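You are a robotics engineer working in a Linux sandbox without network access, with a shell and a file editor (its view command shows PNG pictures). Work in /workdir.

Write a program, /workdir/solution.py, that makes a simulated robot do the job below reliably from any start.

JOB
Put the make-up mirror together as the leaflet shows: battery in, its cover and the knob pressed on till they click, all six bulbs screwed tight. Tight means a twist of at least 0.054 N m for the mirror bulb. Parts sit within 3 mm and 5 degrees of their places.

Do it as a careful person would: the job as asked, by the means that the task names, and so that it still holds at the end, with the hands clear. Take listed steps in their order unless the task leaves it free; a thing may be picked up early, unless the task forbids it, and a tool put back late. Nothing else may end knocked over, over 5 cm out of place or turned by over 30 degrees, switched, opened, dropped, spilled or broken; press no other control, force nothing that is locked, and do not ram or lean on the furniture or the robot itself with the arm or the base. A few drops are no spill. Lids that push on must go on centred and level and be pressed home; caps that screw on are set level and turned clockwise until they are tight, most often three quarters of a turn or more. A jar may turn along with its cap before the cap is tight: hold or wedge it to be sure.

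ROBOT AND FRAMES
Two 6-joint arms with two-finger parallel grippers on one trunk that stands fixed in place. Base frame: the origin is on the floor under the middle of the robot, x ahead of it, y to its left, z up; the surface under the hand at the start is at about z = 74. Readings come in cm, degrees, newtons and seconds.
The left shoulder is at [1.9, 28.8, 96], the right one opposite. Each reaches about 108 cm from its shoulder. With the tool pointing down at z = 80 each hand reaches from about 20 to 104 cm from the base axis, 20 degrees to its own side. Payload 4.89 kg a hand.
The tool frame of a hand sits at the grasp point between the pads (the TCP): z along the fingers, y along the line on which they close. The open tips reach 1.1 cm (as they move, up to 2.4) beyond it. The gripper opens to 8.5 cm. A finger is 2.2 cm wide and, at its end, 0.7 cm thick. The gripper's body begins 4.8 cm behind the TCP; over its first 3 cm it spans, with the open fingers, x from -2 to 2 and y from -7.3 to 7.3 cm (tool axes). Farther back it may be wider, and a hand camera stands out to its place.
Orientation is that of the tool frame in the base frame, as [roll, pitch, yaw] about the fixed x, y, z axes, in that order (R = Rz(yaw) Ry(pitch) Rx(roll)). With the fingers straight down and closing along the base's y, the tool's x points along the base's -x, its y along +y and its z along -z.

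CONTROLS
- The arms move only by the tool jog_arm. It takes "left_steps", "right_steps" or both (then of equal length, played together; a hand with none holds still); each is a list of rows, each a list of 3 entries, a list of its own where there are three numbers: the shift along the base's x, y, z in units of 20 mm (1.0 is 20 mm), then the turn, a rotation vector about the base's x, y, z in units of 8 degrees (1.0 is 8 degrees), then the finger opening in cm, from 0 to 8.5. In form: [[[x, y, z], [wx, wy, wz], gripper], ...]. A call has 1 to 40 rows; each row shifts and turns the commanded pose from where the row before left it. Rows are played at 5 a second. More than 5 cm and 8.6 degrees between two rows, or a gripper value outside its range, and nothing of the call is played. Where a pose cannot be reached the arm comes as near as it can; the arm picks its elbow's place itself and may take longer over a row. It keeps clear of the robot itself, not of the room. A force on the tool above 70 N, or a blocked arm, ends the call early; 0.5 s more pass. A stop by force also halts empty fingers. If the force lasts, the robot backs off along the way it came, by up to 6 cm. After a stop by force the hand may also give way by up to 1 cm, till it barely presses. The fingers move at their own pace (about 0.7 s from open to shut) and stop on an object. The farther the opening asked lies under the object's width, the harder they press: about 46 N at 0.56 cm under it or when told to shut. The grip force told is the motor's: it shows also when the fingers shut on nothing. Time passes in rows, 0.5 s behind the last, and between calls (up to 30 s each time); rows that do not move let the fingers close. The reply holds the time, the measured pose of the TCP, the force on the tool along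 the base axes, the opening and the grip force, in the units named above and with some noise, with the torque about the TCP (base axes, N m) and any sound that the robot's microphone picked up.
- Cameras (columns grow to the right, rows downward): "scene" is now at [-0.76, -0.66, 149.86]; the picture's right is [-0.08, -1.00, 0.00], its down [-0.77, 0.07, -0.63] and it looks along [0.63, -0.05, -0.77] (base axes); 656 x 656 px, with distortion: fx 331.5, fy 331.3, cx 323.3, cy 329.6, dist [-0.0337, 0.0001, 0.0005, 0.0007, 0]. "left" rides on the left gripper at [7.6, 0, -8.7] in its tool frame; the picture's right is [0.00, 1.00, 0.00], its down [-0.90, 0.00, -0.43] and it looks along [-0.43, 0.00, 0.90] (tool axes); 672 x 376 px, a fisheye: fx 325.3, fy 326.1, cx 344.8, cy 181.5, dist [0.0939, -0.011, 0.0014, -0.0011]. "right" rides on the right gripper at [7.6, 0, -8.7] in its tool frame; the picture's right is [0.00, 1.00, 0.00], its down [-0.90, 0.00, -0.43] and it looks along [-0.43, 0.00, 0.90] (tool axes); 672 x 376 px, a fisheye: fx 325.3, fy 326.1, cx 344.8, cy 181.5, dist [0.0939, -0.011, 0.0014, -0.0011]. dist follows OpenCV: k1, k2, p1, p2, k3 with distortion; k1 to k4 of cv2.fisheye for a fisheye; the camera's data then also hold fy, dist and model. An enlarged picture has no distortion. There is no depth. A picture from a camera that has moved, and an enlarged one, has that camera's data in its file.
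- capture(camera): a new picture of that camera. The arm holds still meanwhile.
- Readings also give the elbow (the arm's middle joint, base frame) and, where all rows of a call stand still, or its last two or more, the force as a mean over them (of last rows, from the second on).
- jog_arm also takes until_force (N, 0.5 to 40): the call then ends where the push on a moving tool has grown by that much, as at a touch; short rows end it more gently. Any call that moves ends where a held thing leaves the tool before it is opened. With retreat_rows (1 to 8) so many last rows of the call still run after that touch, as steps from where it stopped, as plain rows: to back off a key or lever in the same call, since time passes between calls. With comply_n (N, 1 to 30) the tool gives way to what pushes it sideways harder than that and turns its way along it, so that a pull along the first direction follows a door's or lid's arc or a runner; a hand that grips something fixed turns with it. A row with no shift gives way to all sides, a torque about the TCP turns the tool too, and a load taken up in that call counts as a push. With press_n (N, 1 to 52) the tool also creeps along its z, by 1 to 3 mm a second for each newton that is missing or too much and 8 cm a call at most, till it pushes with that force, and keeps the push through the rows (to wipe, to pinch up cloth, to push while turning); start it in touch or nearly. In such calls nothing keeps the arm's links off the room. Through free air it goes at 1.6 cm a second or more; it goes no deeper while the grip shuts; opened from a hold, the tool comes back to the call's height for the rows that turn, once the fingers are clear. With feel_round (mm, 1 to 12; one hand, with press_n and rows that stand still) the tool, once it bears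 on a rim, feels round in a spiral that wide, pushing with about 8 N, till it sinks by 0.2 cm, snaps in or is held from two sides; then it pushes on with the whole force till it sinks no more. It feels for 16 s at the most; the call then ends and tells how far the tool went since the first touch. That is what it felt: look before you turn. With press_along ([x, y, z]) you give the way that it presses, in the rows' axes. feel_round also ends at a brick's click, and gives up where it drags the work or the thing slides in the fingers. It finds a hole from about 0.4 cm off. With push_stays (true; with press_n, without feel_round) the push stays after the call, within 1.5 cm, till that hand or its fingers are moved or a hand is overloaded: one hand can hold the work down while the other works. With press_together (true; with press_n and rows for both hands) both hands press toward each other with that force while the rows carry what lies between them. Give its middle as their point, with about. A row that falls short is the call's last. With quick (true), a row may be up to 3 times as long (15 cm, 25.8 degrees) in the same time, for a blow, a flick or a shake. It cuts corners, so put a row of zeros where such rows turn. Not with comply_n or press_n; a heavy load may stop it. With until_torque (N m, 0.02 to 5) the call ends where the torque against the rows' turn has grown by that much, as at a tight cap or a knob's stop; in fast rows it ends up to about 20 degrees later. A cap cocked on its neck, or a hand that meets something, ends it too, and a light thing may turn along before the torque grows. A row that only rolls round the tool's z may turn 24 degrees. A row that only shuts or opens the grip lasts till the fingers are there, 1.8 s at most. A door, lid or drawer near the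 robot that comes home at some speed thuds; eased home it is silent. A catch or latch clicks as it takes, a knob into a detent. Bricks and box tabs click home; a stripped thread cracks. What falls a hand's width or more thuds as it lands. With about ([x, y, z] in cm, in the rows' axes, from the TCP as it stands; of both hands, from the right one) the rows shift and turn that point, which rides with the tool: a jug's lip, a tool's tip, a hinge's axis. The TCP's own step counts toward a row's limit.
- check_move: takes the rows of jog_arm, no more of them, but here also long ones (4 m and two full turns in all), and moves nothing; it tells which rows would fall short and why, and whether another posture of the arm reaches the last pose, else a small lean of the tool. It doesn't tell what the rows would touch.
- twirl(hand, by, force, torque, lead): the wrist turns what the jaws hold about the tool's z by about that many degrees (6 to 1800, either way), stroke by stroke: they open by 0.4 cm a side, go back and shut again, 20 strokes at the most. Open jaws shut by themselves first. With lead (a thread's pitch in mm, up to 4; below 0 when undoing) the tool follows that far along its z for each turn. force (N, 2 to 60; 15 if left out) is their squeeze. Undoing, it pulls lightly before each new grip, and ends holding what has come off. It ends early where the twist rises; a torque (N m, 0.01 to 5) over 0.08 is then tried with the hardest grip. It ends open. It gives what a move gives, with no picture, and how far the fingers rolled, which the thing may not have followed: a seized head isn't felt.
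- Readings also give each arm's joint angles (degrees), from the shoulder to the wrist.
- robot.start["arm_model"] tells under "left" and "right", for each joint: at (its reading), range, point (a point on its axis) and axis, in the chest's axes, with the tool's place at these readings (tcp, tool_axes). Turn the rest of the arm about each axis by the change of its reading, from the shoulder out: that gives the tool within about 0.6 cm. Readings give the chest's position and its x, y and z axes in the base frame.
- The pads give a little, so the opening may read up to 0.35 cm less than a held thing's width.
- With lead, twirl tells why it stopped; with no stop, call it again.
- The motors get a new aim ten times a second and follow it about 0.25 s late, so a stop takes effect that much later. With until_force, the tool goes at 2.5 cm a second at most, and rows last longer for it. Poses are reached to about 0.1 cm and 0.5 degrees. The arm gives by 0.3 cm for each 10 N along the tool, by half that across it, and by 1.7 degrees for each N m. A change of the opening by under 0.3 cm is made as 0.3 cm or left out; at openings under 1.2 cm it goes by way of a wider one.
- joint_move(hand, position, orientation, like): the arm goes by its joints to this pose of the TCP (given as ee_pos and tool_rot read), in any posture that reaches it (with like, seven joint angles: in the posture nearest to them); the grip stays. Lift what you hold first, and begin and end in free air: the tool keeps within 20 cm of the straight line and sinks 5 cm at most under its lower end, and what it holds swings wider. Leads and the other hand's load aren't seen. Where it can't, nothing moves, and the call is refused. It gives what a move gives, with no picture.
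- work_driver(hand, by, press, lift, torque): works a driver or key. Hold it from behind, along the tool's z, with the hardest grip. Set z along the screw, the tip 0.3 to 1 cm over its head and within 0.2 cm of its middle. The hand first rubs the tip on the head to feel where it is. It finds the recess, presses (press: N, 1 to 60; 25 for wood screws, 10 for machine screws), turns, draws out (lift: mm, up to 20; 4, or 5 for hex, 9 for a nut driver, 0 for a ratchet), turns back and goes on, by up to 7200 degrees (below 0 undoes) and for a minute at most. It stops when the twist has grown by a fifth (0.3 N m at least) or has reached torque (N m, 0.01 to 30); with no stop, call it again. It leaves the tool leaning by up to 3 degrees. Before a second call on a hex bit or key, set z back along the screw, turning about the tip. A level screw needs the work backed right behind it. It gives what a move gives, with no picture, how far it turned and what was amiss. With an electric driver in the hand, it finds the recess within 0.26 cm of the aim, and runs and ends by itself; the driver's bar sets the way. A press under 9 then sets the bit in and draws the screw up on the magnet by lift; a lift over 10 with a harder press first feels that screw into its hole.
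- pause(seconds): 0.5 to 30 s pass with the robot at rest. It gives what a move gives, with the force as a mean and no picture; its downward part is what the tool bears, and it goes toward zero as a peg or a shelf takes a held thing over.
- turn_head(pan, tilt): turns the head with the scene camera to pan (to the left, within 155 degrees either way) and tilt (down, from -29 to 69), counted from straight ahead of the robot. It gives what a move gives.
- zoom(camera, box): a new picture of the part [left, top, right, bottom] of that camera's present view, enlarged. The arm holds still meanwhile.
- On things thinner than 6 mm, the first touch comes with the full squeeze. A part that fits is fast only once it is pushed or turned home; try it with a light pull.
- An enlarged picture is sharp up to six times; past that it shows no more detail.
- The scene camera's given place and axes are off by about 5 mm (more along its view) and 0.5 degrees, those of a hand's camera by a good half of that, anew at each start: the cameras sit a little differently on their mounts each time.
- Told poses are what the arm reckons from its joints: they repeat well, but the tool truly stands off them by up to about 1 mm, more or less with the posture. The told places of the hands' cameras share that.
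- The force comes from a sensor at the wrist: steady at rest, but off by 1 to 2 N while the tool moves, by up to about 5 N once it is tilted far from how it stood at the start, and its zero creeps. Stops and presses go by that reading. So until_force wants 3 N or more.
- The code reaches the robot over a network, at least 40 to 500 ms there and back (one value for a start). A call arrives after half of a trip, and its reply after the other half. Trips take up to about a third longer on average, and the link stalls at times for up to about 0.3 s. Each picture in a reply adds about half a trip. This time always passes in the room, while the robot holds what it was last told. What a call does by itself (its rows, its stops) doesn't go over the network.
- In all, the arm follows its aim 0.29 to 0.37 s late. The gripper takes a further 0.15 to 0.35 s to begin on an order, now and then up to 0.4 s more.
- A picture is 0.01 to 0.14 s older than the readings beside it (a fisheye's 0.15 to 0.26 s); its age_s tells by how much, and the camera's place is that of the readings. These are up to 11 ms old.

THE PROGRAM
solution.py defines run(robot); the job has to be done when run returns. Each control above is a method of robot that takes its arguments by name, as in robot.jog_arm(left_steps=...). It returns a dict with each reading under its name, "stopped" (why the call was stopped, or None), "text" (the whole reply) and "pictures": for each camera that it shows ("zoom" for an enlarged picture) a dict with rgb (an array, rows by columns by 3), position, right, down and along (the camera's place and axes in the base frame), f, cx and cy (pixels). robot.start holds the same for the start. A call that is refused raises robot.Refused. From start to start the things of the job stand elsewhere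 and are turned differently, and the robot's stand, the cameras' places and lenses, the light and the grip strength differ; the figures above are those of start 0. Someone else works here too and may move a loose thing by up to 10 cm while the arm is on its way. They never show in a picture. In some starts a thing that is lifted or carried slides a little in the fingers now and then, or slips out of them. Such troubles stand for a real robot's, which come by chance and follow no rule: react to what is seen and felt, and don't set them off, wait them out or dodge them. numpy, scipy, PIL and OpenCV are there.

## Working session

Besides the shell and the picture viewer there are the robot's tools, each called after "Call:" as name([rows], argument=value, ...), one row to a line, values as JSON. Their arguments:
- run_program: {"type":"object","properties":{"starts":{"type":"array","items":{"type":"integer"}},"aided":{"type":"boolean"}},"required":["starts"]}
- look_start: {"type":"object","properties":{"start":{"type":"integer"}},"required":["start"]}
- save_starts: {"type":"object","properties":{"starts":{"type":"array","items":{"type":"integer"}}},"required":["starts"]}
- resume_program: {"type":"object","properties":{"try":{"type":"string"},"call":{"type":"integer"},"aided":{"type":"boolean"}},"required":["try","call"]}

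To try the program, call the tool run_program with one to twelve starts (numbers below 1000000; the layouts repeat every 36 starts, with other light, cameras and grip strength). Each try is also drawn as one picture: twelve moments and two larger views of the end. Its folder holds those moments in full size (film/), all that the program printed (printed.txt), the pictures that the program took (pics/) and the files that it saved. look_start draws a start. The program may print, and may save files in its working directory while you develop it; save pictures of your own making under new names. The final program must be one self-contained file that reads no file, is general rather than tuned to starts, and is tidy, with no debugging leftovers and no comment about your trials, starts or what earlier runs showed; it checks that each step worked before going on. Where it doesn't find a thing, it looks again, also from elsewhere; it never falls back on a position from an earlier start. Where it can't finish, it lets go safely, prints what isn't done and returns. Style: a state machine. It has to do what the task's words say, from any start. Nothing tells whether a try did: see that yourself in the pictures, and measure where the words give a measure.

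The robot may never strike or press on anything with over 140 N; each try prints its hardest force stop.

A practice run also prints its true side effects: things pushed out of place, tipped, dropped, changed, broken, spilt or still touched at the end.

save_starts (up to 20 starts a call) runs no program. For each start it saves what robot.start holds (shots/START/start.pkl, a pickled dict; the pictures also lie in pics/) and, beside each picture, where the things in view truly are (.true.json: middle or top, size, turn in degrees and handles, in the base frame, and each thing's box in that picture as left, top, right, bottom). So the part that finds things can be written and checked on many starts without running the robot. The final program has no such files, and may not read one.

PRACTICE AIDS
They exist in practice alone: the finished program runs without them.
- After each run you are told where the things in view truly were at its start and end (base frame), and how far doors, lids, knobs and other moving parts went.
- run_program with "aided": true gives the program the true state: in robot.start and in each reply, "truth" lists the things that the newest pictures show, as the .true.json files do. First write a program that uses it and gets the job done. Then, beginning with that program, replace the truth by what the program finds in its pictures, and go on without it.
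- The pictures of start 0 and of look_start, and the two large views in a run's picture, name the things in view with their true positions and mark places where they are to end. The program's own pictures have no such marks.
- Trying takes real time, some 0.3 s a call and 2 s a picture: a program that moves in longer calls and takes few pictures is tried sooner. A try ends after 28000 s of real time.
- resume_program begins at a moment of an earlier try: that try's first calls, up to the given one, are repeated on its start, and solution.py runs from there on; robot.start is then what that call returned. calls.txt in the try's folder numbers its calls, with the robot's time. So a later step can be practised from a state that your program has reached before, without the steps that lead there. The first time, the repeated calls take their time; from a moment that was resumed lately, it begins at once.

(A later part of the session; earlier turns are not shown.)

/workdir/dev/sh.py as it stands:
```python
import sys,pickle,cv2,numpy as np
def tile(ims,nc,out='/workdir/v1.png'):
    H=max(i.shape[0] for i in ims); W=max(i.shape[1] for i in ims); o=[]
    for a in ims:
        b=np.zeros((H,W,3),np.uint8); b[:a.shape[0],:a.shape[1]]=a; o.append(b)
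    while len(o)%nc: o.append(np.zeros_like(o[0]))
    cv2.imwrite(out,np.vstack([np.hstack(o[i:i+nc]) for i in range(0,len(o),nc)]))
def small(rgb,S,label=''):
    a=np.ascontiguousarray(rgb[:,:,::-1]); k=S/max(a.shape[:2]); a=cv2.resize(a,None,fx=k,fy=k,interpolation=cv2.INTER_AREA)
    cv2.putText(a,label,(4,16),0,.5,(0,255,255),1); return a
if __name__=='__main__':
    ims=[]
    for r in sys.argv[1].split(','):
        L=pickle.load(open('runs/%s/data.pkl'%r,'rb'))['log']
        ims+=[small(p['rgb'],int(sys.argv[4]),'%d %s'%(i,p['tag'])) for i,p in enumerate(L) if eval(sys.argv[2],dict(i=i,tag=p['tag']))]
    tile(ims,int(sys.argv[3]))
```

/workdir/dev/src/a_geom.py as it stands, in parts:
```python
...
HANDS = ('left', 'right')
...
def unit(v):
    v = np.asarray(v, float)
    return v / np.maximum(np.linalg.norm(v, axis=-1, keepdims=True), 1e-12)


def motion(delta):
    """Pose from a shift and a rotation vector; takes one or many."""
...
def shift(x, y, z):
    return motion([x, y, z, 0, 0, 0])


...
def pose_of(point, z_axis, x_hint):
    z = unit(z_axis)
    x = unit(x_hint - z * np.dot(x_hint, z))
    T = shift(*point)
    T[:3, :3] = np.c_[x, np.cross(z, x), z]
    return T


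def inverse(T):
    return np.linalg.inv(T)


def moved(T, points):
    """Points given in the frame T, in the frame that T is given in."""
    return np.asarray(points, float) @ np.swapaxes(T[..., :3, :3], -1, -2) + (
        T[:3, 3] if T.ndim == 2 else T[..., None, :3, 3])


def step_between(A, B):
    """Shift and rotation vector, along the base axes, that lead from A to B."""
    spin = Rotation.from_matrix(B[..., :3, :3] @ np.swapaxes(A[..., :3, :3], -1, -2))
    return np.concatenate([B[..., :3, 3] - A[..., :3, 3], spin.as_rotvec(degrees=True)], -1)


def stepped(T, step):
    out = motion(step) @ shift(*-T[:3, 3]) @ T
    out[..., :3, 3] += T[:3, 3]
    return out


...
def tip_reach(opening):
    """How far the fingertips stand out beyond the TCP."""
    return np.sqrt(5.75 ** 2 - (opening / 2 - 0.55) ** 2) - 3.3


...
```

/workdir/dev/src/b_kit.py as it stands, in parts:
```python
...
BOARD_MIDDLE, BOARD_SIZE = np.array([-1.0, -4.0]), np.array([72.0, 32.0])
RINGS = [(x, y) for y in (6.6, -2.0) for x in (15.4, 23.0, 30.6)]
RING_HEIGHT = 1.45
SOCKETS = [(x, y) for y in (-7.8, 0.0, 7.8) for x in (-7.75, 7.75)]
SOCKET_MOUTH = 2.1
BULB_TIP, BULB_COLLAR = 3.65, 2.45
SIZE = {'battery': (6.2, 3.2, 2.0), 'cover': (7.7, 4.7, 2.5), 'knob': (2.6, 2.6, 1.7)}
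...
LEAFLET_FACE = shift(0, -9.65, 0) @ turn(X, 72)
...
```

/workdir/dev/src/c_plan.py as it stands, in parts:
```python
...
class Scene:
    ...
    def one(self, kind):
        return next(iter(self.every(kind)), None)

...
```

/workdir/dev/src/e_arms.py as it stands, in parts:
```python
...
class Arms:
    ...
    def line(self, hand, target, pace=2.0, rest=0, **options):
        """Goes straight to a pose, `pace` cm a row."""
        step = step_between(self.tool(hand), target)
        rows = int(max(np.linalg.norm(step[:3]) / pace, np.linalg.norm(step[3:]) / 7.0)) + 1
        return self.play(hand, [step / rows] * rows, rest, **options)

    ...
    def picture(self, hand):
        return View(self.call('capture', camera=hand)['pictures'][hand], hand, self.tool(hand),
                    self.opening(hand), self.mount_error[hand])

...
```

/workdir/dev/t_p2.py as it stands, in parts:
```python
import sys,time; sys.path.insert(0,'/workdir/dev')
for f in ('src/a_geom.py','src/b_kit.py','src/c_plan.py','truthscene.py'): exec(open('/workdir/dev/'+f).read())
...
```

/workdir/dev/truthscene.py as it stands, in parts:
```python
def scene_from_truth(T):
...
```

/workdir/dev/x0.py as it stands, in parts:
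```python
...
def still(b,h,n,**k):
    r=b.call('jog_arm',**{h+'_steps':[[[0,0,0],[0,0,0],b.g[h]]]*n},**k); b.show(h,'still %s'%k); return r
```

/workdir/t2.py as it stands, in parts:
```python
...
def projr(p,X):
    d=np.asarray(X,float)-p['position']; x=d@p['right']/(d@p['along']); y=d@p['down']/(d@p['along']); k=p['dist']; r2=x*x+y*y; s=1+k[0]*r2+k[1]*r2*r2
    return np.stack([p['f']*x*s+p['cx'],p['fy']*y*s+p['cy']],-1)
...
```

```bash
cd /workdir/dev/src && cat > d_see.py <<'E'


# ---------------------------------------------------------------- pictures and outlines

CAMERA_AXIS = unit([-0.43, 0, 0.903])
CAMERA = pose_of((7.6, 0, -8.7), CAMERA_AXIS, Y)     # the hand camera in the tool frame
CHANNELS = np.array([[1 / 3, 1 / 3, 1 / 3], [1.6, -1.6, 0], [0.8, 0.8, -1.6]], np.float32)


class Solid:
    """A convex piece of a thing; its silhouette and its sharp edges show in pictures."""

    def __init__(self, points, creases=False, shown=True):
        hull = ConvexHull(points)
        self.planes = np.unique(hull.equations.round(5), axis=0)
        self.centre = hull.points.mean(0)
        self.radius = np.linalg.norm(hull.points - self.centre, axis=1).max()
        face, corner = np.nonzero((hull.neighbors > np.arange(len(hull.neighbors))[:, None]) & shown)
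        self.ends = hull.points[np.stack([hull.simplices[face, (corner + k) % 3] for k in (1, 2)], 1)]
        self.normals = hull.equations[np.stack([face, hull.neighbors[face, corner]], 1), :3]
        self.sharp = ((self.normals[:, 0] * self.normals[:, 1]).sum(1) < 0.5) & creases

    def edges_seen_from(self, eye):
        facing = np.einsum('efk,ek->ef', self.normals, eye - self.ends[:, 0]) > 0
        return self.ends[(facing[:, 0] != facing[:, 1]) | (self.sharp & facing.any(1))]

    def hides(self, points, eye):
        sight = eye - points
        along = np.clip(((self.centre - points) * sight).sum(1) / (sight * sight).sum(1), 0, 1)
        hidden = np.linalg.norm(points + along[:, None] * sight - self.centre, axis=1) < self.radius
        height = points[hidden] @ self.planes[:, :3].T + self.planes[:, 3] + 0.02
        slope = sight[hidden] @ self.planes[:, :3].T
        crossing = -height / np.where(np.abs(slope) < 1e-9, 1e-9, slope)
        hidden[hidden] = (np.where(slope < -1e-9, crossing, 0).max(1, initial=0)
                          < np.where(slope >= -1e-9, crossing, 1).min(1, initial=1))
        return hidden


class Marking:
    """A flat outline, running anticlockwise as seen from the side on which it shows."""

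    def __init__(self, points):
        self.ends = np.stack([points, np.roll(points, -1, 0)], 1)
        self.normal = unit(np.cross(self.ends[:, 0], self.ends[:, 1]).sum(0))

    def edges_seen_from(self, eye):
        return self.ends if unit(eye - self.ends[0, 0]) @ self.normal > 0.15 else self.ends[:0]

    def hides(self, points, eye):
        return np.zeros(len(points), bool)


def circle(centre, radius, count=36):
    angle = np.linspace(0, 2 * np.pi, count, endpoint=False)
    return np.add(centre, radius * np.c_[np.cos(angle), np.sin(angle), 0 * angle])


def rectangle(centre, size, radius=0.0):
    corners = []
    for quarter, sign in enumerate([(1, 1), (-1, 1), (-1, -1), (1, -1)]):
        angle = (quarter + np.linspace(0, 1, 9 if radius else 1)) * np.pi / 2
        flat = np.multiply(sign, np.divide(size, 2) - radius) + radius * np.c_[np.cos(angle), np.sin(angle)]
        corners.append(np.c_[flat, 0 * angle])
    return np.add(centre, np.vstack(corners))


def slab(centre, size, heights, radius=0.0, bevel=0.0, **options):
    """An upright prism between two heights, its corners and its edges rounded."""
    low, high = heights
    layers = [(z, bevel * (1 - np.cos(a))) for a in np.radians((0, 30, 60, 90) if bevel else (0,))
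              for z in (low + bevel * (1 - np.sin(a)), high - bevel * (1 - np.sin(a)))]
    return Solid(np.vstack([rectangle((*centre, z), np.subtract(size, 2 * inset), max(radius - inset, 0))
                            for z, inset in layers]), **options)


def lathed(centre, profile, **options):
    return Solid(np.vstack([circle((*centre, z), radius) for radius, z in profile]), **options)


def ring_shape(index):
    return [lathed(RINGS[index], [(1.3, 0), (1.3, RING_HEIGHT)], creases=True),
            Marking(circle((*RINGS[index], RING_HEIGHT), 0.73))]


def socket_shape(index):
    return [lathed(SOCKETS[index], [(1.2, 0.9), (1.2, SOCKET_MOUTH - 0.1), (1.1, SOCKET_MOUTH)])]


SHAPE = {
    'board': [Marking(rectangle((*BOARD_MIDDLE, 0), BOARD_SIZE - 1.0))]
    + [piece for i in range(len(RINGS)) for piece in ring_shape(i)],
    'foot': [slab((0, 0), (20, 13.5), (-1.6, 0), 2.5, 0.1), slab((-4, -3), (7.0, 3.9), (0, 0.8)),
             slab((0, 3.5), (5.3, 2.9), (0, 3.6)), Marking(circle((6, -3, 0.05), 0.9))],
    'frame': [slab((0, 0), (20, 23), (-0.9, 0.9), 1.5, 0.1), slab((0, -15), (4, 7), (-0.8, 0.8)),
              Marking(rectangle((0, 0, 0.95), (11.6, 20.6)))]
    + [piece for i in range(len(SOCKETS)) for piece in socket_shape(i)],
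    'leaflet': [Solid(moved(LEAFLET_FACE, np.vstack([rectangle((0, 13.9, z), (42, 27.8)) for z in (0, -0.2)])))],
    'battery': [slab((0, 0), SIZE['battery'][:2], (-1.0, 1.0), 0.2, 0.2)],
    'cover': [slab((0, 0), SIZE['cover'][:2], (-1.25, 1.25), 0.3, 0.25)],
    'knob': [lathed((0, 0), [(1.3, -0.85), (1.3, 0.7), (1.15, 0.85)])],
    'bulb': [lathed((0, 0), [(1.7 * np.cos(a), 2.1 * np.sin(a)) for a in np.radians(np.linspace(-84, 84, 22))]),
             lathed((0, 0), [(0.95, -BULB_COLLAR), (0.95, -1.5)]),
             lathed((0, 0), [(0.45, -BULB_TIP), (0.63, 0.2 - BULB_TIP), (0.63, -BULB_COLLAR)])],
}


def finger_shape(opening):
    tip, pad = tip_reach(opening), opening / 2
    plate = list(product((-1.2, 1.2), (pad - 0.08, pad + 0.9), (tip + 0.1, tip - 3.9)))
    linkage = [(way * x, y, z) for way in (1, -1) for x, y, z in (
        (0.9, pad + 0.7, tip - 0.4), (0.9, pad + 1.4, tip - 0.5), (2.1, pad + 0.2, tip - 3.3),
        (2.1, pad + 2.0, tip - 2.8), (1.2, pad + 3.4, tip - 3.6), (2.1, 0.3, -6.0), (2.1, 7.0, -7.5))]
    return [Solid(np.multiply(points, (1, way, 1)), shown=False) for points in (plate, linkage) for way in (1, -1)]


class View:
    """A picture of a hand camera with all that is needed to measure in it."""

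    def __init__(self, picture, hand, tool, opening, mount_error):
        self.picture, self.hand, self.tool = picture, hand, tool
        self.rgb = picture['rgb'].astype(np.float32)
        self.told = np.eye(4)
        self.told[:3] = np.c_[picture['right'], picture['down'], picture['along'], picture['position']]
        self.fingers = [(tool, finger_shape(opening))]
        self.focal = float(picture['f'])
        self.channels = self.rgb @ CHANNELS.T
        self.fields = {}
        self.correct(mount_error)

    def correct(self, mount_error):
        self.camera = self.tool @ mount_error @ inverse(self.tool) @ self.told
        self.eye = self.camera[:3, 3]

    def project(self, points):
        local = (np.asarray(points, float) - self.eye) @ self.camera[:3, :3]
        radius = np.maximum(np.hypot(local[..., 0], local[..., 1]), 1e-9)
        if self.picture.get('model') == 'fisheye':
            angle = np.minimum(np.arctan2(radius, local[..., 2]), 1.5)
            scale = angle * np.polyval([*self.picture['dist'][::-1], 1], angle ** 2) / radius
        else:
            scale = 1 / np.maximum(local[..., 2], 1e-3)
        focal = (self.focal, self.picture.get('fy', self.focal))
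        return local[..., :2] * scale[..., None] * focal + (self.picture['cx'], self.picture['cy'])

    def holds(self, pixels, margin=3):
        return ((pixels > margin) & (pixels < np.array(self.rgb.shape[1::-1]) - 1 - margin)).all(-1)

    def sees(self, points, blockers=()):
        """Which points lie in the picture with neither the fingers nor a blocker (pose, shape) before them."""
        seen = self.holds(self.project(points))
        for pose, shape in [*self.fingers, *blockers]:
            local, eye = moved(inverse(pose), points), moved(inverse(pose), self.eye)
            for piece in shape:
                seen[seen] = ~piece.hides(local[seen], eye)
        return seen

    def pixels_per_cm(self, point):
        return self.focal / np.linalg.norm(point - self.eye, axis=-1)

    def field(self, blur):
        """Edge directions as vectors of doubled angle, about one long on a clean edge and short on texture."""
        blur = round(max(blur, 0.7) * 2) / 2
        if blur not in self.fields:
            smooth = cv2.GaussianBlur(self.channels, (0, 0), max(0.5 * blur, 0.8))
            dx, dy = (cv2.Sobel(smooth, cv2.CV_32F, *order, scale=1 / 8) for order in ((1, 0), (0, 1)))
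            tensor = np.dstack([(dx * dx - dy * dy).sum(2), 2 * (dx * dy).sum(2), (dx * dx + dy * dy).sum(2)])
            tensor = cv2.GaussianBlur(tensor, (0, 0), 0.6 * blur)
            faint = 0.07 * (smooth[..., 0] + 25) / max(blur, 1.5)
            self.fields[blur] = tensor[..., :2] / (tensor[..., 2] + faint ** 2)[..., None]
        return self.fields[blur]


def sample(image, pixels):
    """Values of an image at pixel positions given as a two-dimensional array."""
    pixels = np.clip(pixels, -100, 3000).astype(np.float32)
    return cv2.remap(image, pixels[..., 0], pixels[..., 1], cv2.INTER_LINEAR, borderMode=cv2.BORDER_CONSTANT)


class Outline:
    """Points along the edges that a shape shows in a view, with the edges' normals in the picture."""

    def __init__(self, view, shape, pose, blockers=(), count=260):
        self.view = view
        eye = moved(inverse(pose), view.eye)
        edges = [piece.edges_seen_from(eye) for piece in shape]
        owner = np.repeat(np.arange(len(shape)), [len(e) for e in edges])
        edges = np.concatenate(edges)
        along = edges[:, 1] - edges[:, 0]
        sight = edges.mean(1) - eye
        length = np.cumsum(np.linalg.norm(np.cross(along, sight), axis=1) / (sight * sight).sum(1))
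        spacing = max(length[-1] / count, 1.5 / view.focal) if len(length) else 1
        marks = np.arange(spacing / 2, length[-1], spacing) if len(length) else np.zeros(0)
        index = np.searchsorted(length, marks)
        share = (length[index] - marks) / np.diff(length, prepend=0)[index]
        points = edges[index, 1] - share[:, None] * along[index]
        seen = view.sees(moved(pose, points), blockers)
        for number, piece in enumerate(shape):
            others = seen & (owner[index] != number)
            seen[others] = ~piece.hides(points[others], eye)
        self.points, self.owner = points[seen], owner[index][seen]
        self.pixels = view.project(moved(pose, self.points))
        tangent = unit(view.project(moved(pose, self.points + 0.01 * unit(along[index][seen]))) - self.pixels)
        self.normals = tangent[:, ::-1] * (1, -1)
        self.scale = view.pixels_per_cm(moved(pose, self.points))

    def agreement(self, poses, blur):
        """For each pose, the sum of how well the points fall on edges of the right direction."""
        if not len(self.points):
            return np.zeros(len(poses))
        field = self.view.field(blur * np.median(self.scale))
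        nx, ny = self.normals.T
        found = sample(field, self.view.project(moved(poses, self.points)))
        return (found[..., 0] * (nx * nx - ny * ny) + found[..., 1] * 2 * nx * ny).sum(1)

    def measure(self, reach):
        """Looks across each point for the picture's edge: how far off it lies in pixels, and how clear it is."""
        if not len(self.points):
            return np.zeros(0), np.zeros(0)
        span = max(reach * np.median(self.scale), 2.5)
        pitch = max(span / 12, 0.5)
        offsets = np.arange(-int(span / pitch) - 2, int(span / pitch) + 3) * pitch
        across = self.pixels[:, None] + offsets[:, None] * self.normals[:, None]
        tangent = self.normals[:, None, ::-1] * (1, -1) * max(pitch, 1.0)
        profile = np.mean([sample(self.view.channels, across + k * tangent) for k in (-2, -1, 0, 1, 2)], 0)
        change = np.linalg.norm(profile[:, 3:] + profile[:, 2:-1] - profile[:, 1:-2] - profile[:, :-3], axis=2)
        change /= profile[..., 0].mean(1, keepdims=True) + 25
        offsets = offsets[1:-2] + pitch / 2
        peak = (change[:, 1:-1] >= change[:, :-2]) & (change[:, 1:-1] > change[:, 2:])
        merit = np.sqrt(change[:, 1:-1]) * peak * np.exp(-0.7 * (offsets[1:-1] / span) ** 2)
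        best, row = merit.argmax(1) + 1, np.arange(len(change))
        before, top, after = (change[row, best + k] for k in (-1, 0, 1))
        fraction = np.clip(0.5 * (before - after) / np.minimum(before - 2 * top + after, -1e-6), -0.5, 0.5)
        clear = np.clip(top / (0.12 * min(pitch, 1.0)) - 0.4, 0, 1) * peak.any(1) * self.view.holds(across).all(1)
        return offsets[best] + fraction * pitch, clear


def rigid_fit(residuals, doubt, start):
    """One step of least squares on `residuals(values)`, each value tied to zero by its doubt."""
    free = np.flatnonzero(doubt > 0)
    now = residuals(start)
    slopes = np.stack([(residuals(start + 0.01 * np.eye(len(start))[i]) - now) / 0.01 for i in free], 1)
    prior = np.diag(1 / doubt[free] ** 2)
    values = start.copy()
    values[free] -= np.linalg.solve(slopes.T @ slopes + prior, slopes.T @ now + prior @ start[free])
    return values


def edge_terms(outline, reach):
    """Where the edges were found and how much each counts; stray edges count for little."""
    offset, clear = outline.measure(reach)
    tolerance = np.maximum(0.45 * reach * outline.scale, 1.2)
    weight = clear / (1 + (offset / tolerance) ** 2) ** 2
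    noise = np.maximum(0.1 * outline.scale, 2.0)
    return outline.pixels + offset[:, None] * outline.normals, np.sqrt(weight) / noise


def fit(views, shape, guess, doubt, blockers=(), about=None, search=True):
    """Fits a shape to the edges in the views, and tells which share of its outline then lies on an edge.

    `doubt` is how far the guess may be off along and about the axes of the frame `about`
    (by default the base axes at the guess); zero holds that freedom fixed.
    """
    doubt = np.array(doubt, float)
    about = shift(*guess[:3, 3]) if about is None else about
    held = inverse(about) @ guess

    def pose(values):
        return about @ motion(values) @ held

    def outlines(values, count):
        return [Outline(view, shape, pose(values), blockers, count) for view in views]

    values, spread = np.zeros(6), doubt.copy()
    rng = np.random.default_rng(0)
    for blur in doubt[:3].max() * np.array([0.4, 0.25, 0.15, 0.1]) if search else ():
        trials = np.vstack([values, values + rng.normal(size=(400, 6)) * spread])
        lines = outlines(values, 120)
        score = sum(line.agreement(pose(trials), blur) for line in lines)
        score = score / max(sum(len(line.points) for line in lines), 1)
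        score -= 0.006 * ((trials / np.maximum(doubt, 1e-9)) ** 2).sum(1)
        best = trials[np.argsort(-score)[:12]]
        values, spread = best[0], np.maximum(1.2 * best.std(0), 0.35 * spread)
    for reach in (0.3, 0.2, 0.15, 0.1, 0.1):
        lines = outlines(values, 400)
        terms = [edge_terms(line, reach) for line in lines]

        def residuals(trial):
            return np.concatenate([((line.view.project(moved(pose(trial), line.points)) - found)
                                    * line.normals).sum(1) * weight for line, (found, weight) in zip(lines, terms)])

        values = rigid_fit(residuals, doubt, values)
    lines = outlines(values, 400)
    points = sum(len(line.points) for line in lines)
    support = sum(line.agreement(pose(values)[None], 0.04)[0] for line in lines)
    return pose(values), support / (points + 10)
E
cat > /workdir/dev/lib.py <<'E'
import sys,time,pickle,glob,os; sys.path.insert(0,'/workdir/dev')
for f in sorted(glob.glob('/workdir/dev/src/*.py'))+['/workdir/dev/truthscene.py']: exec(compile(open(f).read(),f,'exec'))
from sh import tile,small
np.set_printoptions(precision=2,suppress=True,linewidth=200)
RUNS=sorted(glob.glob('/workdir/runs/009_*')+glob.glob('/workdir/runs/010_*'),key=lambda r:int(r.split('start')[1]))
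def load(r):
    D=pickle.load(open(r+'/data.pkl','rb')); return D['log'],scene_from_truth(D['truth'])
def mk(p,err=np.eye(4)): return View(p,p['hand'],p['tool'],p['opening'],err)
def draw(view,items,k=2,blockers=(),crop=None,label=''):
    a=cv2.resize(view.picture['rgb'][:,:,::-1],None,fx=k,fy=k,interpolation=cv2.INTER_CUBIC); allp=[]
    a=(255*(a/255.)**.8).astype(np.uint8)
    for shape,pose in items:
        o=Outline(view,shape,pose,blockers,500); allp.append(o.pixels)
        for u in o.pixels: cv2.circle(a,tuple(int(round(v)) for v in (u+.5)*k-.5),1 if k>2 else 0,(0,0,255),-1)
    if crop:
        P=np.vstack(allp)*k
        if len(P):
            c=(P.min(0)+P.max(0))/2; x,y=np.clip(c-crop/2,0,np.maximum(np.array(a.shape[1::-1])-crop,0)).astype(int); a=a[y:y+crop,x:x+crop].copy()
        else: a=a[:crop,:crop].copy()
    cv2.putText(a,label,(4,16),0,.5,(0,255,255),1)
    return a
E
cat > /workdir/dev/t_v1.py <<'E'
exec(open('/workdir/dev/lib.py').read())
L,sc=load(RUNS[0]); ims=[]
for i in (0,2,6,9):
    v=mk(L[i]); items=[]; t0=time.time()
    for k in ('board','foot','frame','leaflet'):
        th=sc.one(k); bl=[(t.pose,SHAPE[t.kind]) for t in sc.things if t is not th]
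        P,q=fit([v],SHAPE[k],th.pose,(.5,.5,.2,0,0,1),bl); items.append((SHAPE[k],P)); print(i,k,step_between(th.pose,P),round(q,2))
    print(time.time()-t0)
    ims.append(draw(v,items,1.45))
tile(ims,2)
E
cd /workdir; python3 dev/t_v1.py
```

```text
0 board [-0.09 -0.17 -0.41  0.    0.    0.17] 0.79
0 foot [-0.33  0.02 -0.12  0.    0.    0.45] 0.77
0 frame [-0.32  0.02 -0.27  0.    0.    0.19] 0.74
0 leaflet [ 0.13  0.15 -0.02  0.    0.    0.31] 0.66
0.21822237968444824
2 board [-0.24 -0.29 -0.36  0.    0.    0.15] 0.8
2 foot [-0.06 -0.09 -0.09  0.    0.    0.27] 0.82
2 frame [ 0.08  0.09 -0.19  0.    0.    0.22] 0.82
2 leaflet [ 0.27 -0.21  0.06  0.    0.   -0.02] 0.77
0.2556419372558594
6 board [-0.13 -0.18 -0.13  0.    0.    0.26] 0.81
6 foot [ 0.02 -0.03  0.08  0.    0.    0.2 ] 0.89
6 frame [ 0.09  0.05 -0.02  0.    0.   -0.38] 0.74
6 leaflet [ 0.41 -0.34  0.1   0.    0.   -0.06] 0.66
0.2709987163543701
9 board [-0.48 -0.23  0.21  0.    0.   -0.42] 0.81
9 foot [-0.37 -0.14  0.37  0.    0.   -0.43] 0.89
9 frame [-0.06 -0.13  0.24  0.    0.   -0.13] 0.71
9 leaflet [-0.01 -0.88  0.14  0.    0.   -0.64] 0.76
0.25665831565856934
```

View /workdir/v1.png

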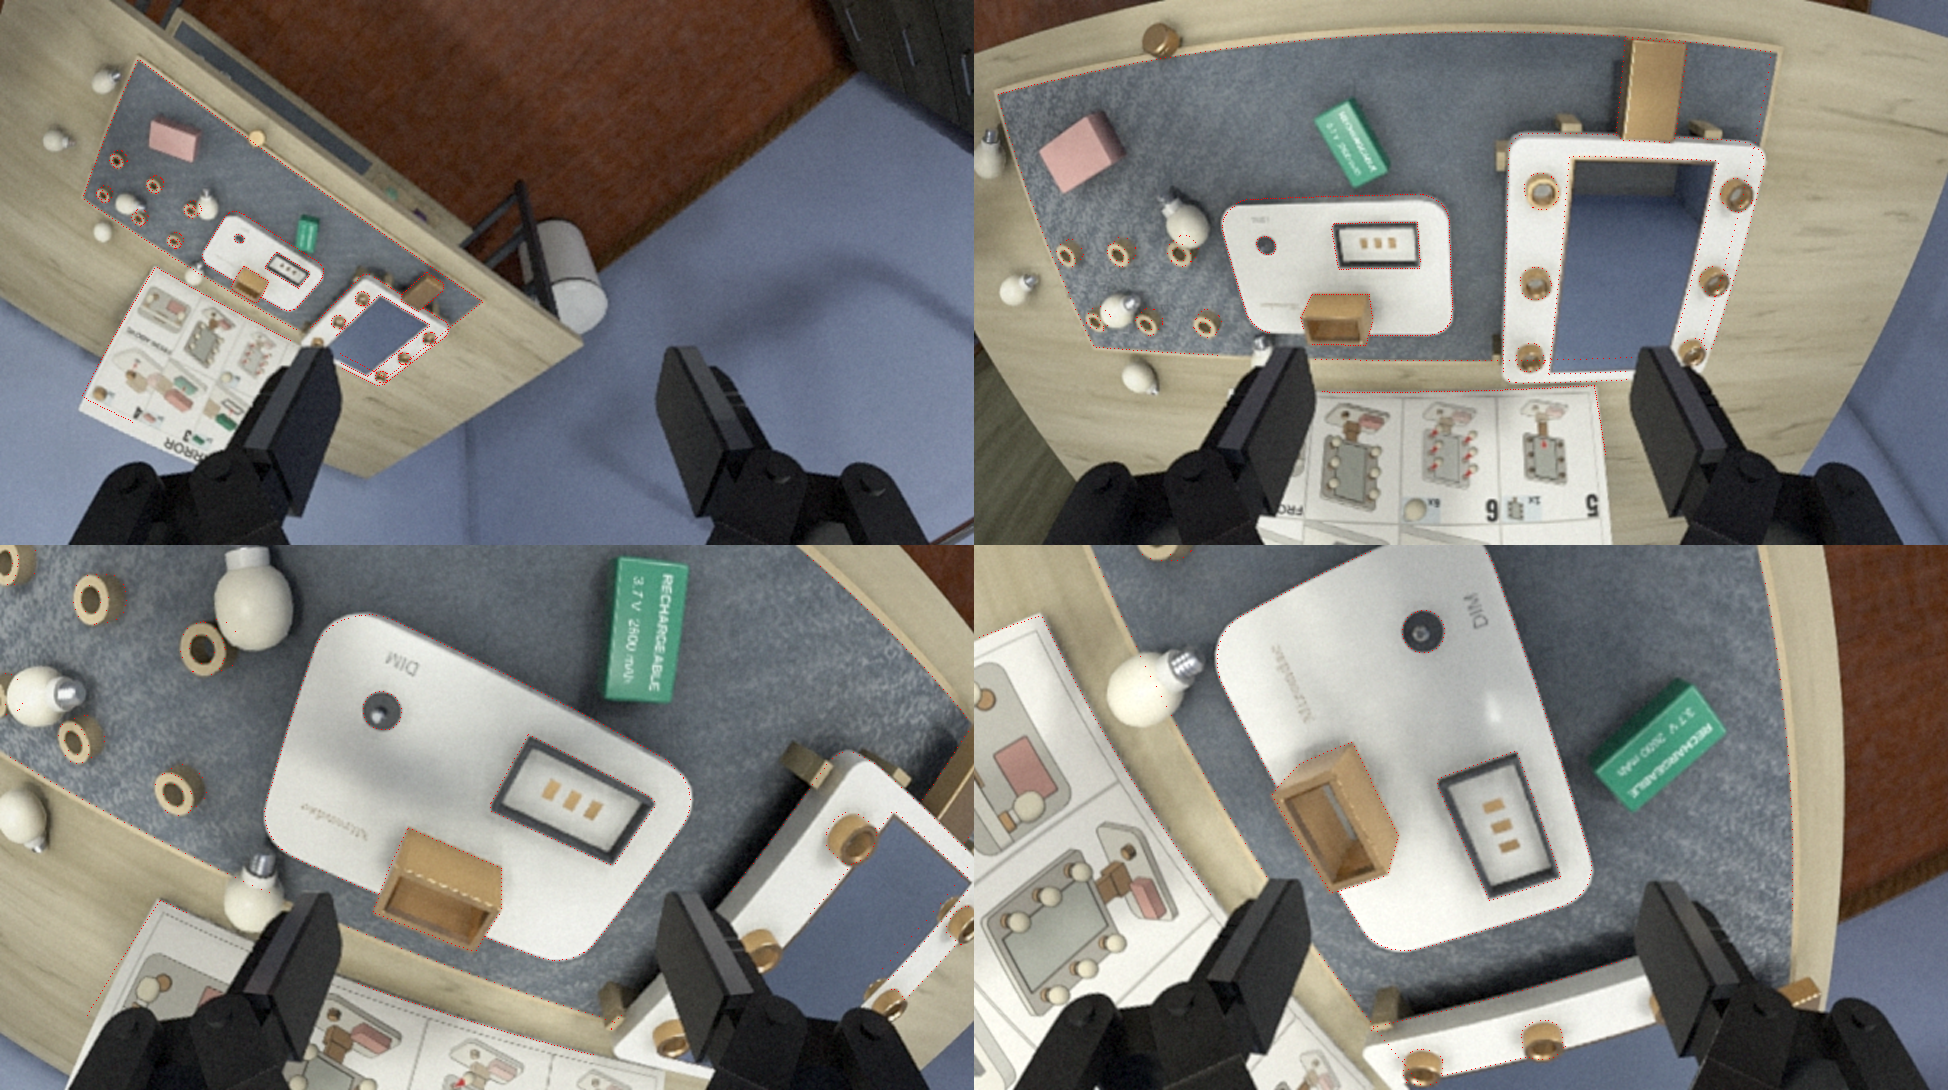

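```bash
cd /workdir/dev/src && cat >> d_see.py <<'E'


def mount_error(values):
    return shift(*CAMERA[:3, 3]) @ motion(values) @ shift(*-CAMERA[:3, 3])


def calibrate(views, things, blockers):
    """Finds how a hand camera sits on its mount from views of things that stand level and still."""
    def unpack(values):
        for view in views:
            view.correct(mount_error(values[:6]))
        return [stepped(thing.pose, step) for thing, step in zip(things, values[6:].reshape(-1, 6))]

    def others(thing):
        return [(other.pose, SHAPE[other.kind]) for other in blockers if other is not thing]

    doubt = np.array([0.35, 0.35, 0.35, 0.4, 0.4, 0.4] + [1, 1, 0, 0, 0, 2] * len(things))
    values = np.zeros(len(doubt))
    unpack(values)
    pairs = list(product(views, range(len(things))))
    seen = [fit([view], SHAPE[things[i].kind], things[i].pose, (0.6, 0.6, 0.4, 0, 0, 1), others(things[i]))[0]
            for view, i in pairs]
    for reach in (0.12, 0.2, 0.12, 0.1):
        lines = [Outline(view, SHAPE[things[i].kind], pose, others(things[i]), 600)
                 for (view, i), pose in zip(pairs, seen)]
        terms = [edge_terms(line, reach) for line in lines]

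        def residuals(trial):
            poses = unpack(trial)
            return np.concatenate([((view.project(moved(poses[i], line.points)) - found) * line.normals).sum(1)
                                   * weight for (view, i), line, (found, weight) in zip(pairs, lines, terms)])

        values = rigid_fit(residuals, doubt, rigid_fit(residuals, doubt, values))
        poses = unpack(values)
        seen = [poses[i] for _, i in pairs]
    support = sum(line.agreement(pose[None], 0.04)[0] for line, pose in zip(lines, seen))
    return mount_error(values[:6]), poses, support / (sum(len(line.points) for line in lines) + 10)
E
cat > /workdir/dev/t_v2.py <<'E'
exec(open('/workdir/dev/lib.py').read())
out={}
for r in RUNS:
    L,sc=load(r)
    for h in HANDS:
        V=[mk(p) for p in L if p['tag']=='cal' and p['hand']==h]
        if not V: print('none'); continue
        t0=time.time(); th=[sc.one('foot'),sc.one('board')]
        M,P,q=calibrate(V,th,sc.things[1:3]+sc.things[4:])
        m=step_between(CAMERA,M@CAMERA); out[r,h]=(M,P)
        print(r[-7:],h[0],m,'foot',step_between(th[0].pose,P[0])[[0,1,5]],'board-foot',step_between(np.eye(4),inverse(P[0])@P[1])[[0,1,5]],'%.2f %.1fs'%(q,time.time()-t0))
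pickle.dump(out,open('/workdir/dev/cal.pkl','wb'))
E
cd /workdir; python3 dev/t_v2.py
```

```text
_start0 l [ 0.2   0.11  0.12  0.12 -0.37  0.  ] foot [-0.01  0.05  0.13] board-foot [ 0.09 -0.01 -0.08] 0.86 0.9s
_start0 r [-0.3   0.04  0.33 -0.   -0.08 -0.03] foot [-0.07  0.04 -0.37] board-foot [ 0.1  -0.02 -0.06] 0.86 0.8s
_start1 l [-0.01 -0.    0.17  0.22  0.24  0.03] foot [-0.02 -0.1  -0.21] board-foot [ 0.11  0.   -0.11] 0.86 0.8s
_start1 r [-0.09  0.17  0.1  -0.18 -0.25 -0.09] foot [ 0.16  0.05 -0.21] board-foot [ 0.14 -0.02  0.03] 0.85 0.7s
_start2 l [ 0.41 -0.05 -0.3   0.14 -0.35 -0.  ] foot [-0.    0.03  0.01] board-foot [ 0.02 -0.03 -0.09] 0.86 0.8s
_start2 r [ 0.18 -0.02  0.2  -0.21 -0.08  0.03] foot [-0.09  0.02  0.1 ] board-foot [ 0.08 -0.01 -0.11] 0.85 0.8s
_start3 l [ 0.    0.04 -0.28  0.28 -0.24  0.03] foot [-0.01  0.07  0.13] board-foot [ 0.08  0.02 -0.16] 0.84 0.8s
_start3 r [ 0.14 -0.07  0.03 -0.04 -0.28  0.09] foot [0.06 0.28 0.17] board-foot [ 0.16 -0.05  0.07] 0.85 0.7s
_start4 l [ 0.24  0.14 -0.47  0.22 -0.04 -0.05] foot [ 0.04 -0.12 -0.  ] board-foot [ 0.1   0.01 -0.11] 0.86 0.8s
_start4 r [-0.09  0.    0.04 -0.07 -0.12 -0.01] foot [ 0.   -0.12 -0.09] board-foot [ 0.13 -0.01 -0.09] 0.86 0.7s
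_start5 l [-0.43  0.17 -0.15  0.01 -0.2  -0.01] foot [-0.04  0.02  0.33] board-foot [ 0.11 -0.01 -0.11] 0.84 0.8s
_start5 r [-0.07 -0.    0.13 -0.23 -0.05 -0.03] foot [-0.   -0.   -0.17] board-foot [ 0.14 -0.02 -0.04] 0.87 0.8s
_start6 l [ 0.34  0.14 -0.16 -0.08  0.11 -0.06] foot [ 0.01 -0.   -0.13] board-foot [ 0.1  -0.03 -0.02] 0.87 0.8s
_start6 r [-0.2  -0.07  0.61  0.   -0.2  -0.04] foot [-0.01  0.05  0.02] board-foot [ 0.1   0.03 -0.18] 0.86 0.8s
_start9 l [ 0.18  0.08 -0.31  0.02 -0.16 -0.03] foot [-0.09 -0.04 -0.11] board-foot [ 0.03 -0.06 -0.06] 0.85 0.8s
_start9 r [-0.03  0.19  0.23  0.05 -0.   -0.02] foot [-0.1   0.03  0.27] board-foot [ 0.09 -0.01 -0.11] 0.86 0.8s
start11 l [ 0.02  0.13 -0.76 -0.15 -0.05 -0.02] foot [ 0.03 -0.03 -0.04] board-foot [ 0.11 -0.01 -0.06] 0.87 0.8s
start11 r [ 0.14 -0.06 -0.15 -0.15  0.14  0.04] foot [-0.03  0.26  0.47] board-foot [ 0.33 -0.02 -0.24] 0.85 0.8s
start12 l [-0.09 -0.02 -0.   -0.08 -0.12 -0.01] foot [0.03 0.01 0.02] board-foot [ 0.08  0.02 -0.13] 0.84 0.8s
start12 r [-0.22 -0.11 -0.03 -0.34 -0.21 -0.02] foot [0.1  0.1  0.12] board-foot [ 0.1  -0.01 -0.12] 0.84 0.8s
start13 l [ 0.38  0.15 -0.66  0.04 -0.04  0.01] foot [0.07 0.13 0.34] board-foot [ 0.1  -0.   -0.09] 0.87 0.8s
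start13 r [ 0.01 -0.1  -0.82 -0.25 -0.14  0.07] foot [-0.03  0.09  0.26] board-foot [-0.04 -0.04 -0.02] 0.85 0.7s
start16 l [ 0.02  0.01 -0.53 -0.13 -0.41  0.  ] foot [-0.05 -0.07  0.1 ] board-foot [ 0.09 -0.04  0.03] 0.85 0.8s
start16 r [-0.05  0.07  0.06 -0.16 -0.04 -0.03] foot [ 0.08 -0.01 -0.22] board-foot [ 0.08 -0.03 -0.02] 0.85 0.8s
```

```bash
cd /workdir && cat > dev/shapefit.py <<'E'
from scipy.spatial import cKDTree
def dense(view,shape,pose):
    eye=moved(inverse(pose),view.eye); out=[]
    for p in shape:
        e=p.edges_seen_from(eye)
        if not len(e): out.append(None); continue
        pts=np.vstack([np.linspace(a,b,int(np.linalg.norm(b-a)/.06)+2) for a,b in e]); out.append(view.project(moved(pose,pts)))
    return out
def shapefit(build,p0,free,obs,rounds=3,reach=.15,posedoubt=None):
    p=dict(p0)
    for it in range(rounds):
        sh=build(p); shs=[build({**p,k:p[k]+.03}) for k in free]; J=[];R=[]; st=[]
        for ob in obs:
            v,pose,bl=ob
            o=Outline(v,sh,pose,bl,500)
            if len(o.points)<10: continue
            f,w=edge_terms(o,reach)
            def res(s):
                D=dense(v,s,pose); r=np.zeros(len(f))
                for k,d in enumerate(D):
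                    m=o.owner==k
                    if d is not None and m.any(): r[m]=((d[cKDTree(d).query(o.pixels[m])[1]]-f[m])*o.normals[m]).sum(1)
                return r*w
            r=res(sh); j=np.stack([(res(s)-r)/.03 for s in shs],1); st.append(np.median(np.abs(r/np.maximum(w,1e-6)/o.scale)[w>0]))
            if posedoubt is not None:
                d=np.array(posedoubt,float); fr=np.flatnonzero(d>0); base=v.project(moved(pose,o.points))
                K=np.stack([((v.project(moved(stepped(pose,.01*np.eye(6)[i]),o.points))-base)*o.normals).sum(1)*w/.01 for i in fr],1)
                H=np.linalg.inv(K.T@K+np.diag(1/d[fr]**2))@K.T; dl=np.zeros(6); dl[fr]=-H@r; ob[1]=stepped(pose,dl)
                r=r-K@(H@r); j=j-K@(H@j)
            J.append(j);R.append(r)
        J=np.vstack(J);R=np.concatenate(R); d=-np.linalg.solve(J.T@J+np.eye(len(free))*30,J.T@R)
        for k,x in zip(free,d): p[k]+=x
    print('med res %.3f'%np.median(st),{k:round(float(p[k]),2) for k in free}); return p
E
cat > dev/t_v3.py <<'E'
exec(open('/workdir/dev/lib.py').read()); exec(open('/workdir/dev/shapefit.py').read())
C=pickle.load(open('/workdir/dev/cal.pkl','rb'))
obs={k:[] for k in ('foot','board','frame','leaflet','battery','cover','knob','bulb')}
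for r in RUNS:
    L,sc=load(r)
    for p in L:
        M,P=C[r,p['hand']]; v=mk(p,M)
        bl=lambda th:[(t.pose,SHAPE[t.kind]) for t in sc.things if t is not th and t.kind!='board']
        if p['tag']=='cal' and p['hand']=='left':
            obs['foot'].append([v,P[0],bl(sc.one('foot'))]); obs['board'].append([v,P[0]@shift(0,0,-1.6),bl(None)])
        if p['tag']=='surveyR': obs['board'].append([v,P[0]@shift(0,0,-1.6),bl(None)])
        if p['tag'] in('pre frame','kit'): obs['frame'].append([v,fit([v],SHAPE['frame'],sc.one('frame').pose,(.3,.3,0,0,0,1))[0],[]])
        for k in ('battery','cover','knob','bulb'):
            if p['tag']=='pre '+k and (k=='bulb' or p['pose'][2,2]>.999):
                T,q=fit([v],SHAPE[k],p['pose'],(.3,.3,0,3*(k=='bulb'),3*(k=='bulb'),3*(k!='knob')))
                if q>.55: obs[k].append([v,T,[]])
print({k:len(o) for k,o in obs.items()})
shapefit(lambda p:[slab((0,0),(p['w'],p['d']),(-1.6,0),p['r'],p['b']),slab((p['tx'],p['ty']),(p['tw'],p['td']),(0,p['th'])),slab((p['bx'],p['by']),(p['bw'],p['bd']),(0,p['bh'])),Marking(circle((p['sx'],p['sy'],.05),p['sr']))],
  P:=dict(w=20,d=13.5,r=2.5,b=.1,tx=-4,ty=-3,tw=7,td=3.9,th=.8,bx=0,by=3.5,bw=5.3,bd=2.9,bh=3.6,sx=6,sy=-3,sr=.9),list(P),obs['foot'],posedoubt=(.03,.03,.03,0,0,.1))
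shapefit(lambda p:[Marking(rectangle((p['x'],p['y'],0),(p['w'],p['d'])))]+[q for y in (p['y0'],p['y1']) for x in (p['x0'],p['x1'],p['x2']) for q in (lathed((x,y),[(p['ro'],0),(p['ro'],p['h'])],creases=True),Marking(circle((x,y,p['h']),p['ri'])))],
  P:=dict(x=-1,y=-4,w=71,d=31,x0=15.4,x1=23,x2=30.6,y0=-2,y1=6.6,ro=1.3,h=1.45,ri=.73),list(P),obs['board'],posedoubt=(.02,.02,.02,0,0,.05))
shapefit(lambda p:[slab((0,0),(p['w'],p['h']),(p['z0'],p['z1']),p['r'],.1),slab((0,-11.5-p['sl']/2),(p['sw'],p['sl']),(p['s0'],p['s1'])),Marking(rectangle((0,p['gy'],p['z1']+.05),(p['gw'],p['gh'])))]+[lathed((x,y+p['oy']),[(p['sr'],.9),(p['sr'],p['sh']-.1),(p['sr']-.1,p['sh'])]) for x in(-p['sx'],p['sx']) for y in (-p['sy'],0,p['sy'])],
  P:=dict(w=20,h=23,z0=-.9,z1=.9,r=1.5,sl=7,sw=4,s0=-.8,s1=.8,gy=0,gw=11.6,gh=20.6,oy=0,sr=1.2,sh=2.1,sx=7.75,sy=7.8),list(P),obs['frame'],posedoubt=(.1,.1,.05,0,0,.3))
for k,P in (('battery',dict(l=6.2,w=3.2,h=1.,r=.22,b=.15)),('cover',dict(l=7.7,w=4.7,h=1.25,r=.35,b=.2))):
    shapefit(lambda p:[slab((0,0),(p['l'],p['w']),(-SIZE[k][2]/2,p['h']),max(p['r'],p['b']),p['b'])],P,list(P),obs[k],posedoubt=(.2,.2,.02,0,0,2))
shapefit(lambda p:[lathed((0,0),[(p['r'],-.85),(p['r'],p['h']),(p['rt'],.85)])],P:=dict(r=1.3,h=.7,rt=1.15),list(P),obs['knob'],posedoubt=(.2,.2,.02,0,0,0))
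shapefit(lambda p:[lathed((0,0),[(p['a']*np.cos(a),p['b']*np.sin(a)) for a in np.radians(np.linspace(-84,84,22))]),lathed((0,0),[(p['rc'],-p['c']),(p['rc'],-1.5)]),lathed((0,0),[(p['r0'],-p['t']),(p['r1'],p['ch']-p['t']),(p['r1'],-p['c'])])],
  P:=dict(a=1.7,b=2.1,rc=.95,c=2.45,t=3.65,r0=.45,r1=.63,ch=.2),list(P),obs['bulb'],posedoubt=(.2,.2,.05,1,1,2))
E
python3 dev/t_v3.py
```

```text
{'foot': 36, 'board': 60, 'frame': 23, 'leaflet': 0, 'battery': 11, 'cover': 9, 'knob': 8, 'bulb': 14}
med res 0.009 {'w': 20.03, 'd': 13.51, 'r': 2.24, 'b': 0.1, 'tx': -4.01, 'ty': -3.0, 'tw': 6.91, 'td': 3.91, 'th': 0.74, 'bx': -0.01, 'by': 3.51, 'bw': 5.28, 'bd': 3.05, 'bh': 3.61, 'sx': 6.02, 'sy': -3.01, 'sr': 0.9}
med res 0.023 {'x': -0.99, 'y': -4.01, 'w': 70.88, 'd': 30.82, 'x0': 15.52, 'x1': 23.05, 'x2': 30.57, 'y0': -2.01, 'y1': 6.53, 'ro': 1.29, 'h': 1.37, 'ri': 0.69}
med res 0.040 {'w': 19.81, 'h': 22.9, 'z0': -1.01, 'z1': 1.07, 'r': 1.08, 'sl': 6.87, 'sw': 3.77, 's0': -0.92, 's1': 0.99, 'gy': -0.04, 'gw': 11.13, 'gh': 20.29, 'oy': -0.0, 'sr': 1.17, 'sh': 2.31, 'sx': 7.6, 'sy': 7.81}
med res 0.006 {'l': 6.2, 'w': 3.2, 'h': 1.08, 'r': 0.22, 'b': 0.23}
med res 0.004 {'l': 7.78, 'w': 4.71, 'h': 1.23, 'r': 0.38, 'b': 0.19}
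med res 0.020 {'r': 1.33, 'h': 0.55, 'rt': 1.17}
med res 0.015 {'a': 1.77, 'b': 2.05, 'rc': 0.96, 'c': 2.48, 't': 3.68, 'r0': 0.42, 'r1': 0.64, 'ch': 0.22}
```

```bash
cd /workdir && cat > dev/t_v4.py <<'E'
exec(open('/workdir/dev/lib.py').read())
C=pickle.load(open('/workdir/dev/cal.pkl','rb')); ims=[]; k=sys.argv[1]
for r in RUNS:
    L,sc=load(r)
    for p in L:
        if p['tag']=='pre '+k and len(ims)<int(sys.argv[2]):
            v=mk(p,C[r,p['hand']][0])
            T,q=fit([v],SHAPE[k],p['pose'],eval(sys.argv[3]))
            ims.append(draw(v,[(SHAPE[k],T)],float(sys.argv[4]),crop=int(sys.argv[5]),label='%s %.2f %s'%(r.split('start')[1],q,step_between(p['pose'],T)[:3])))
tile(ims,int(sys.argv[6]))
E
python3 dev/t_v4.py bulb 20 "(.3,.3,.1,3,3,3)" 1.2 380 5; cp v1.png v2.png; python3 dev/t_v4.py frame 3 "(.3,.3,.1,0,0,1)" 1 672 3
```

```text
(no output)
```

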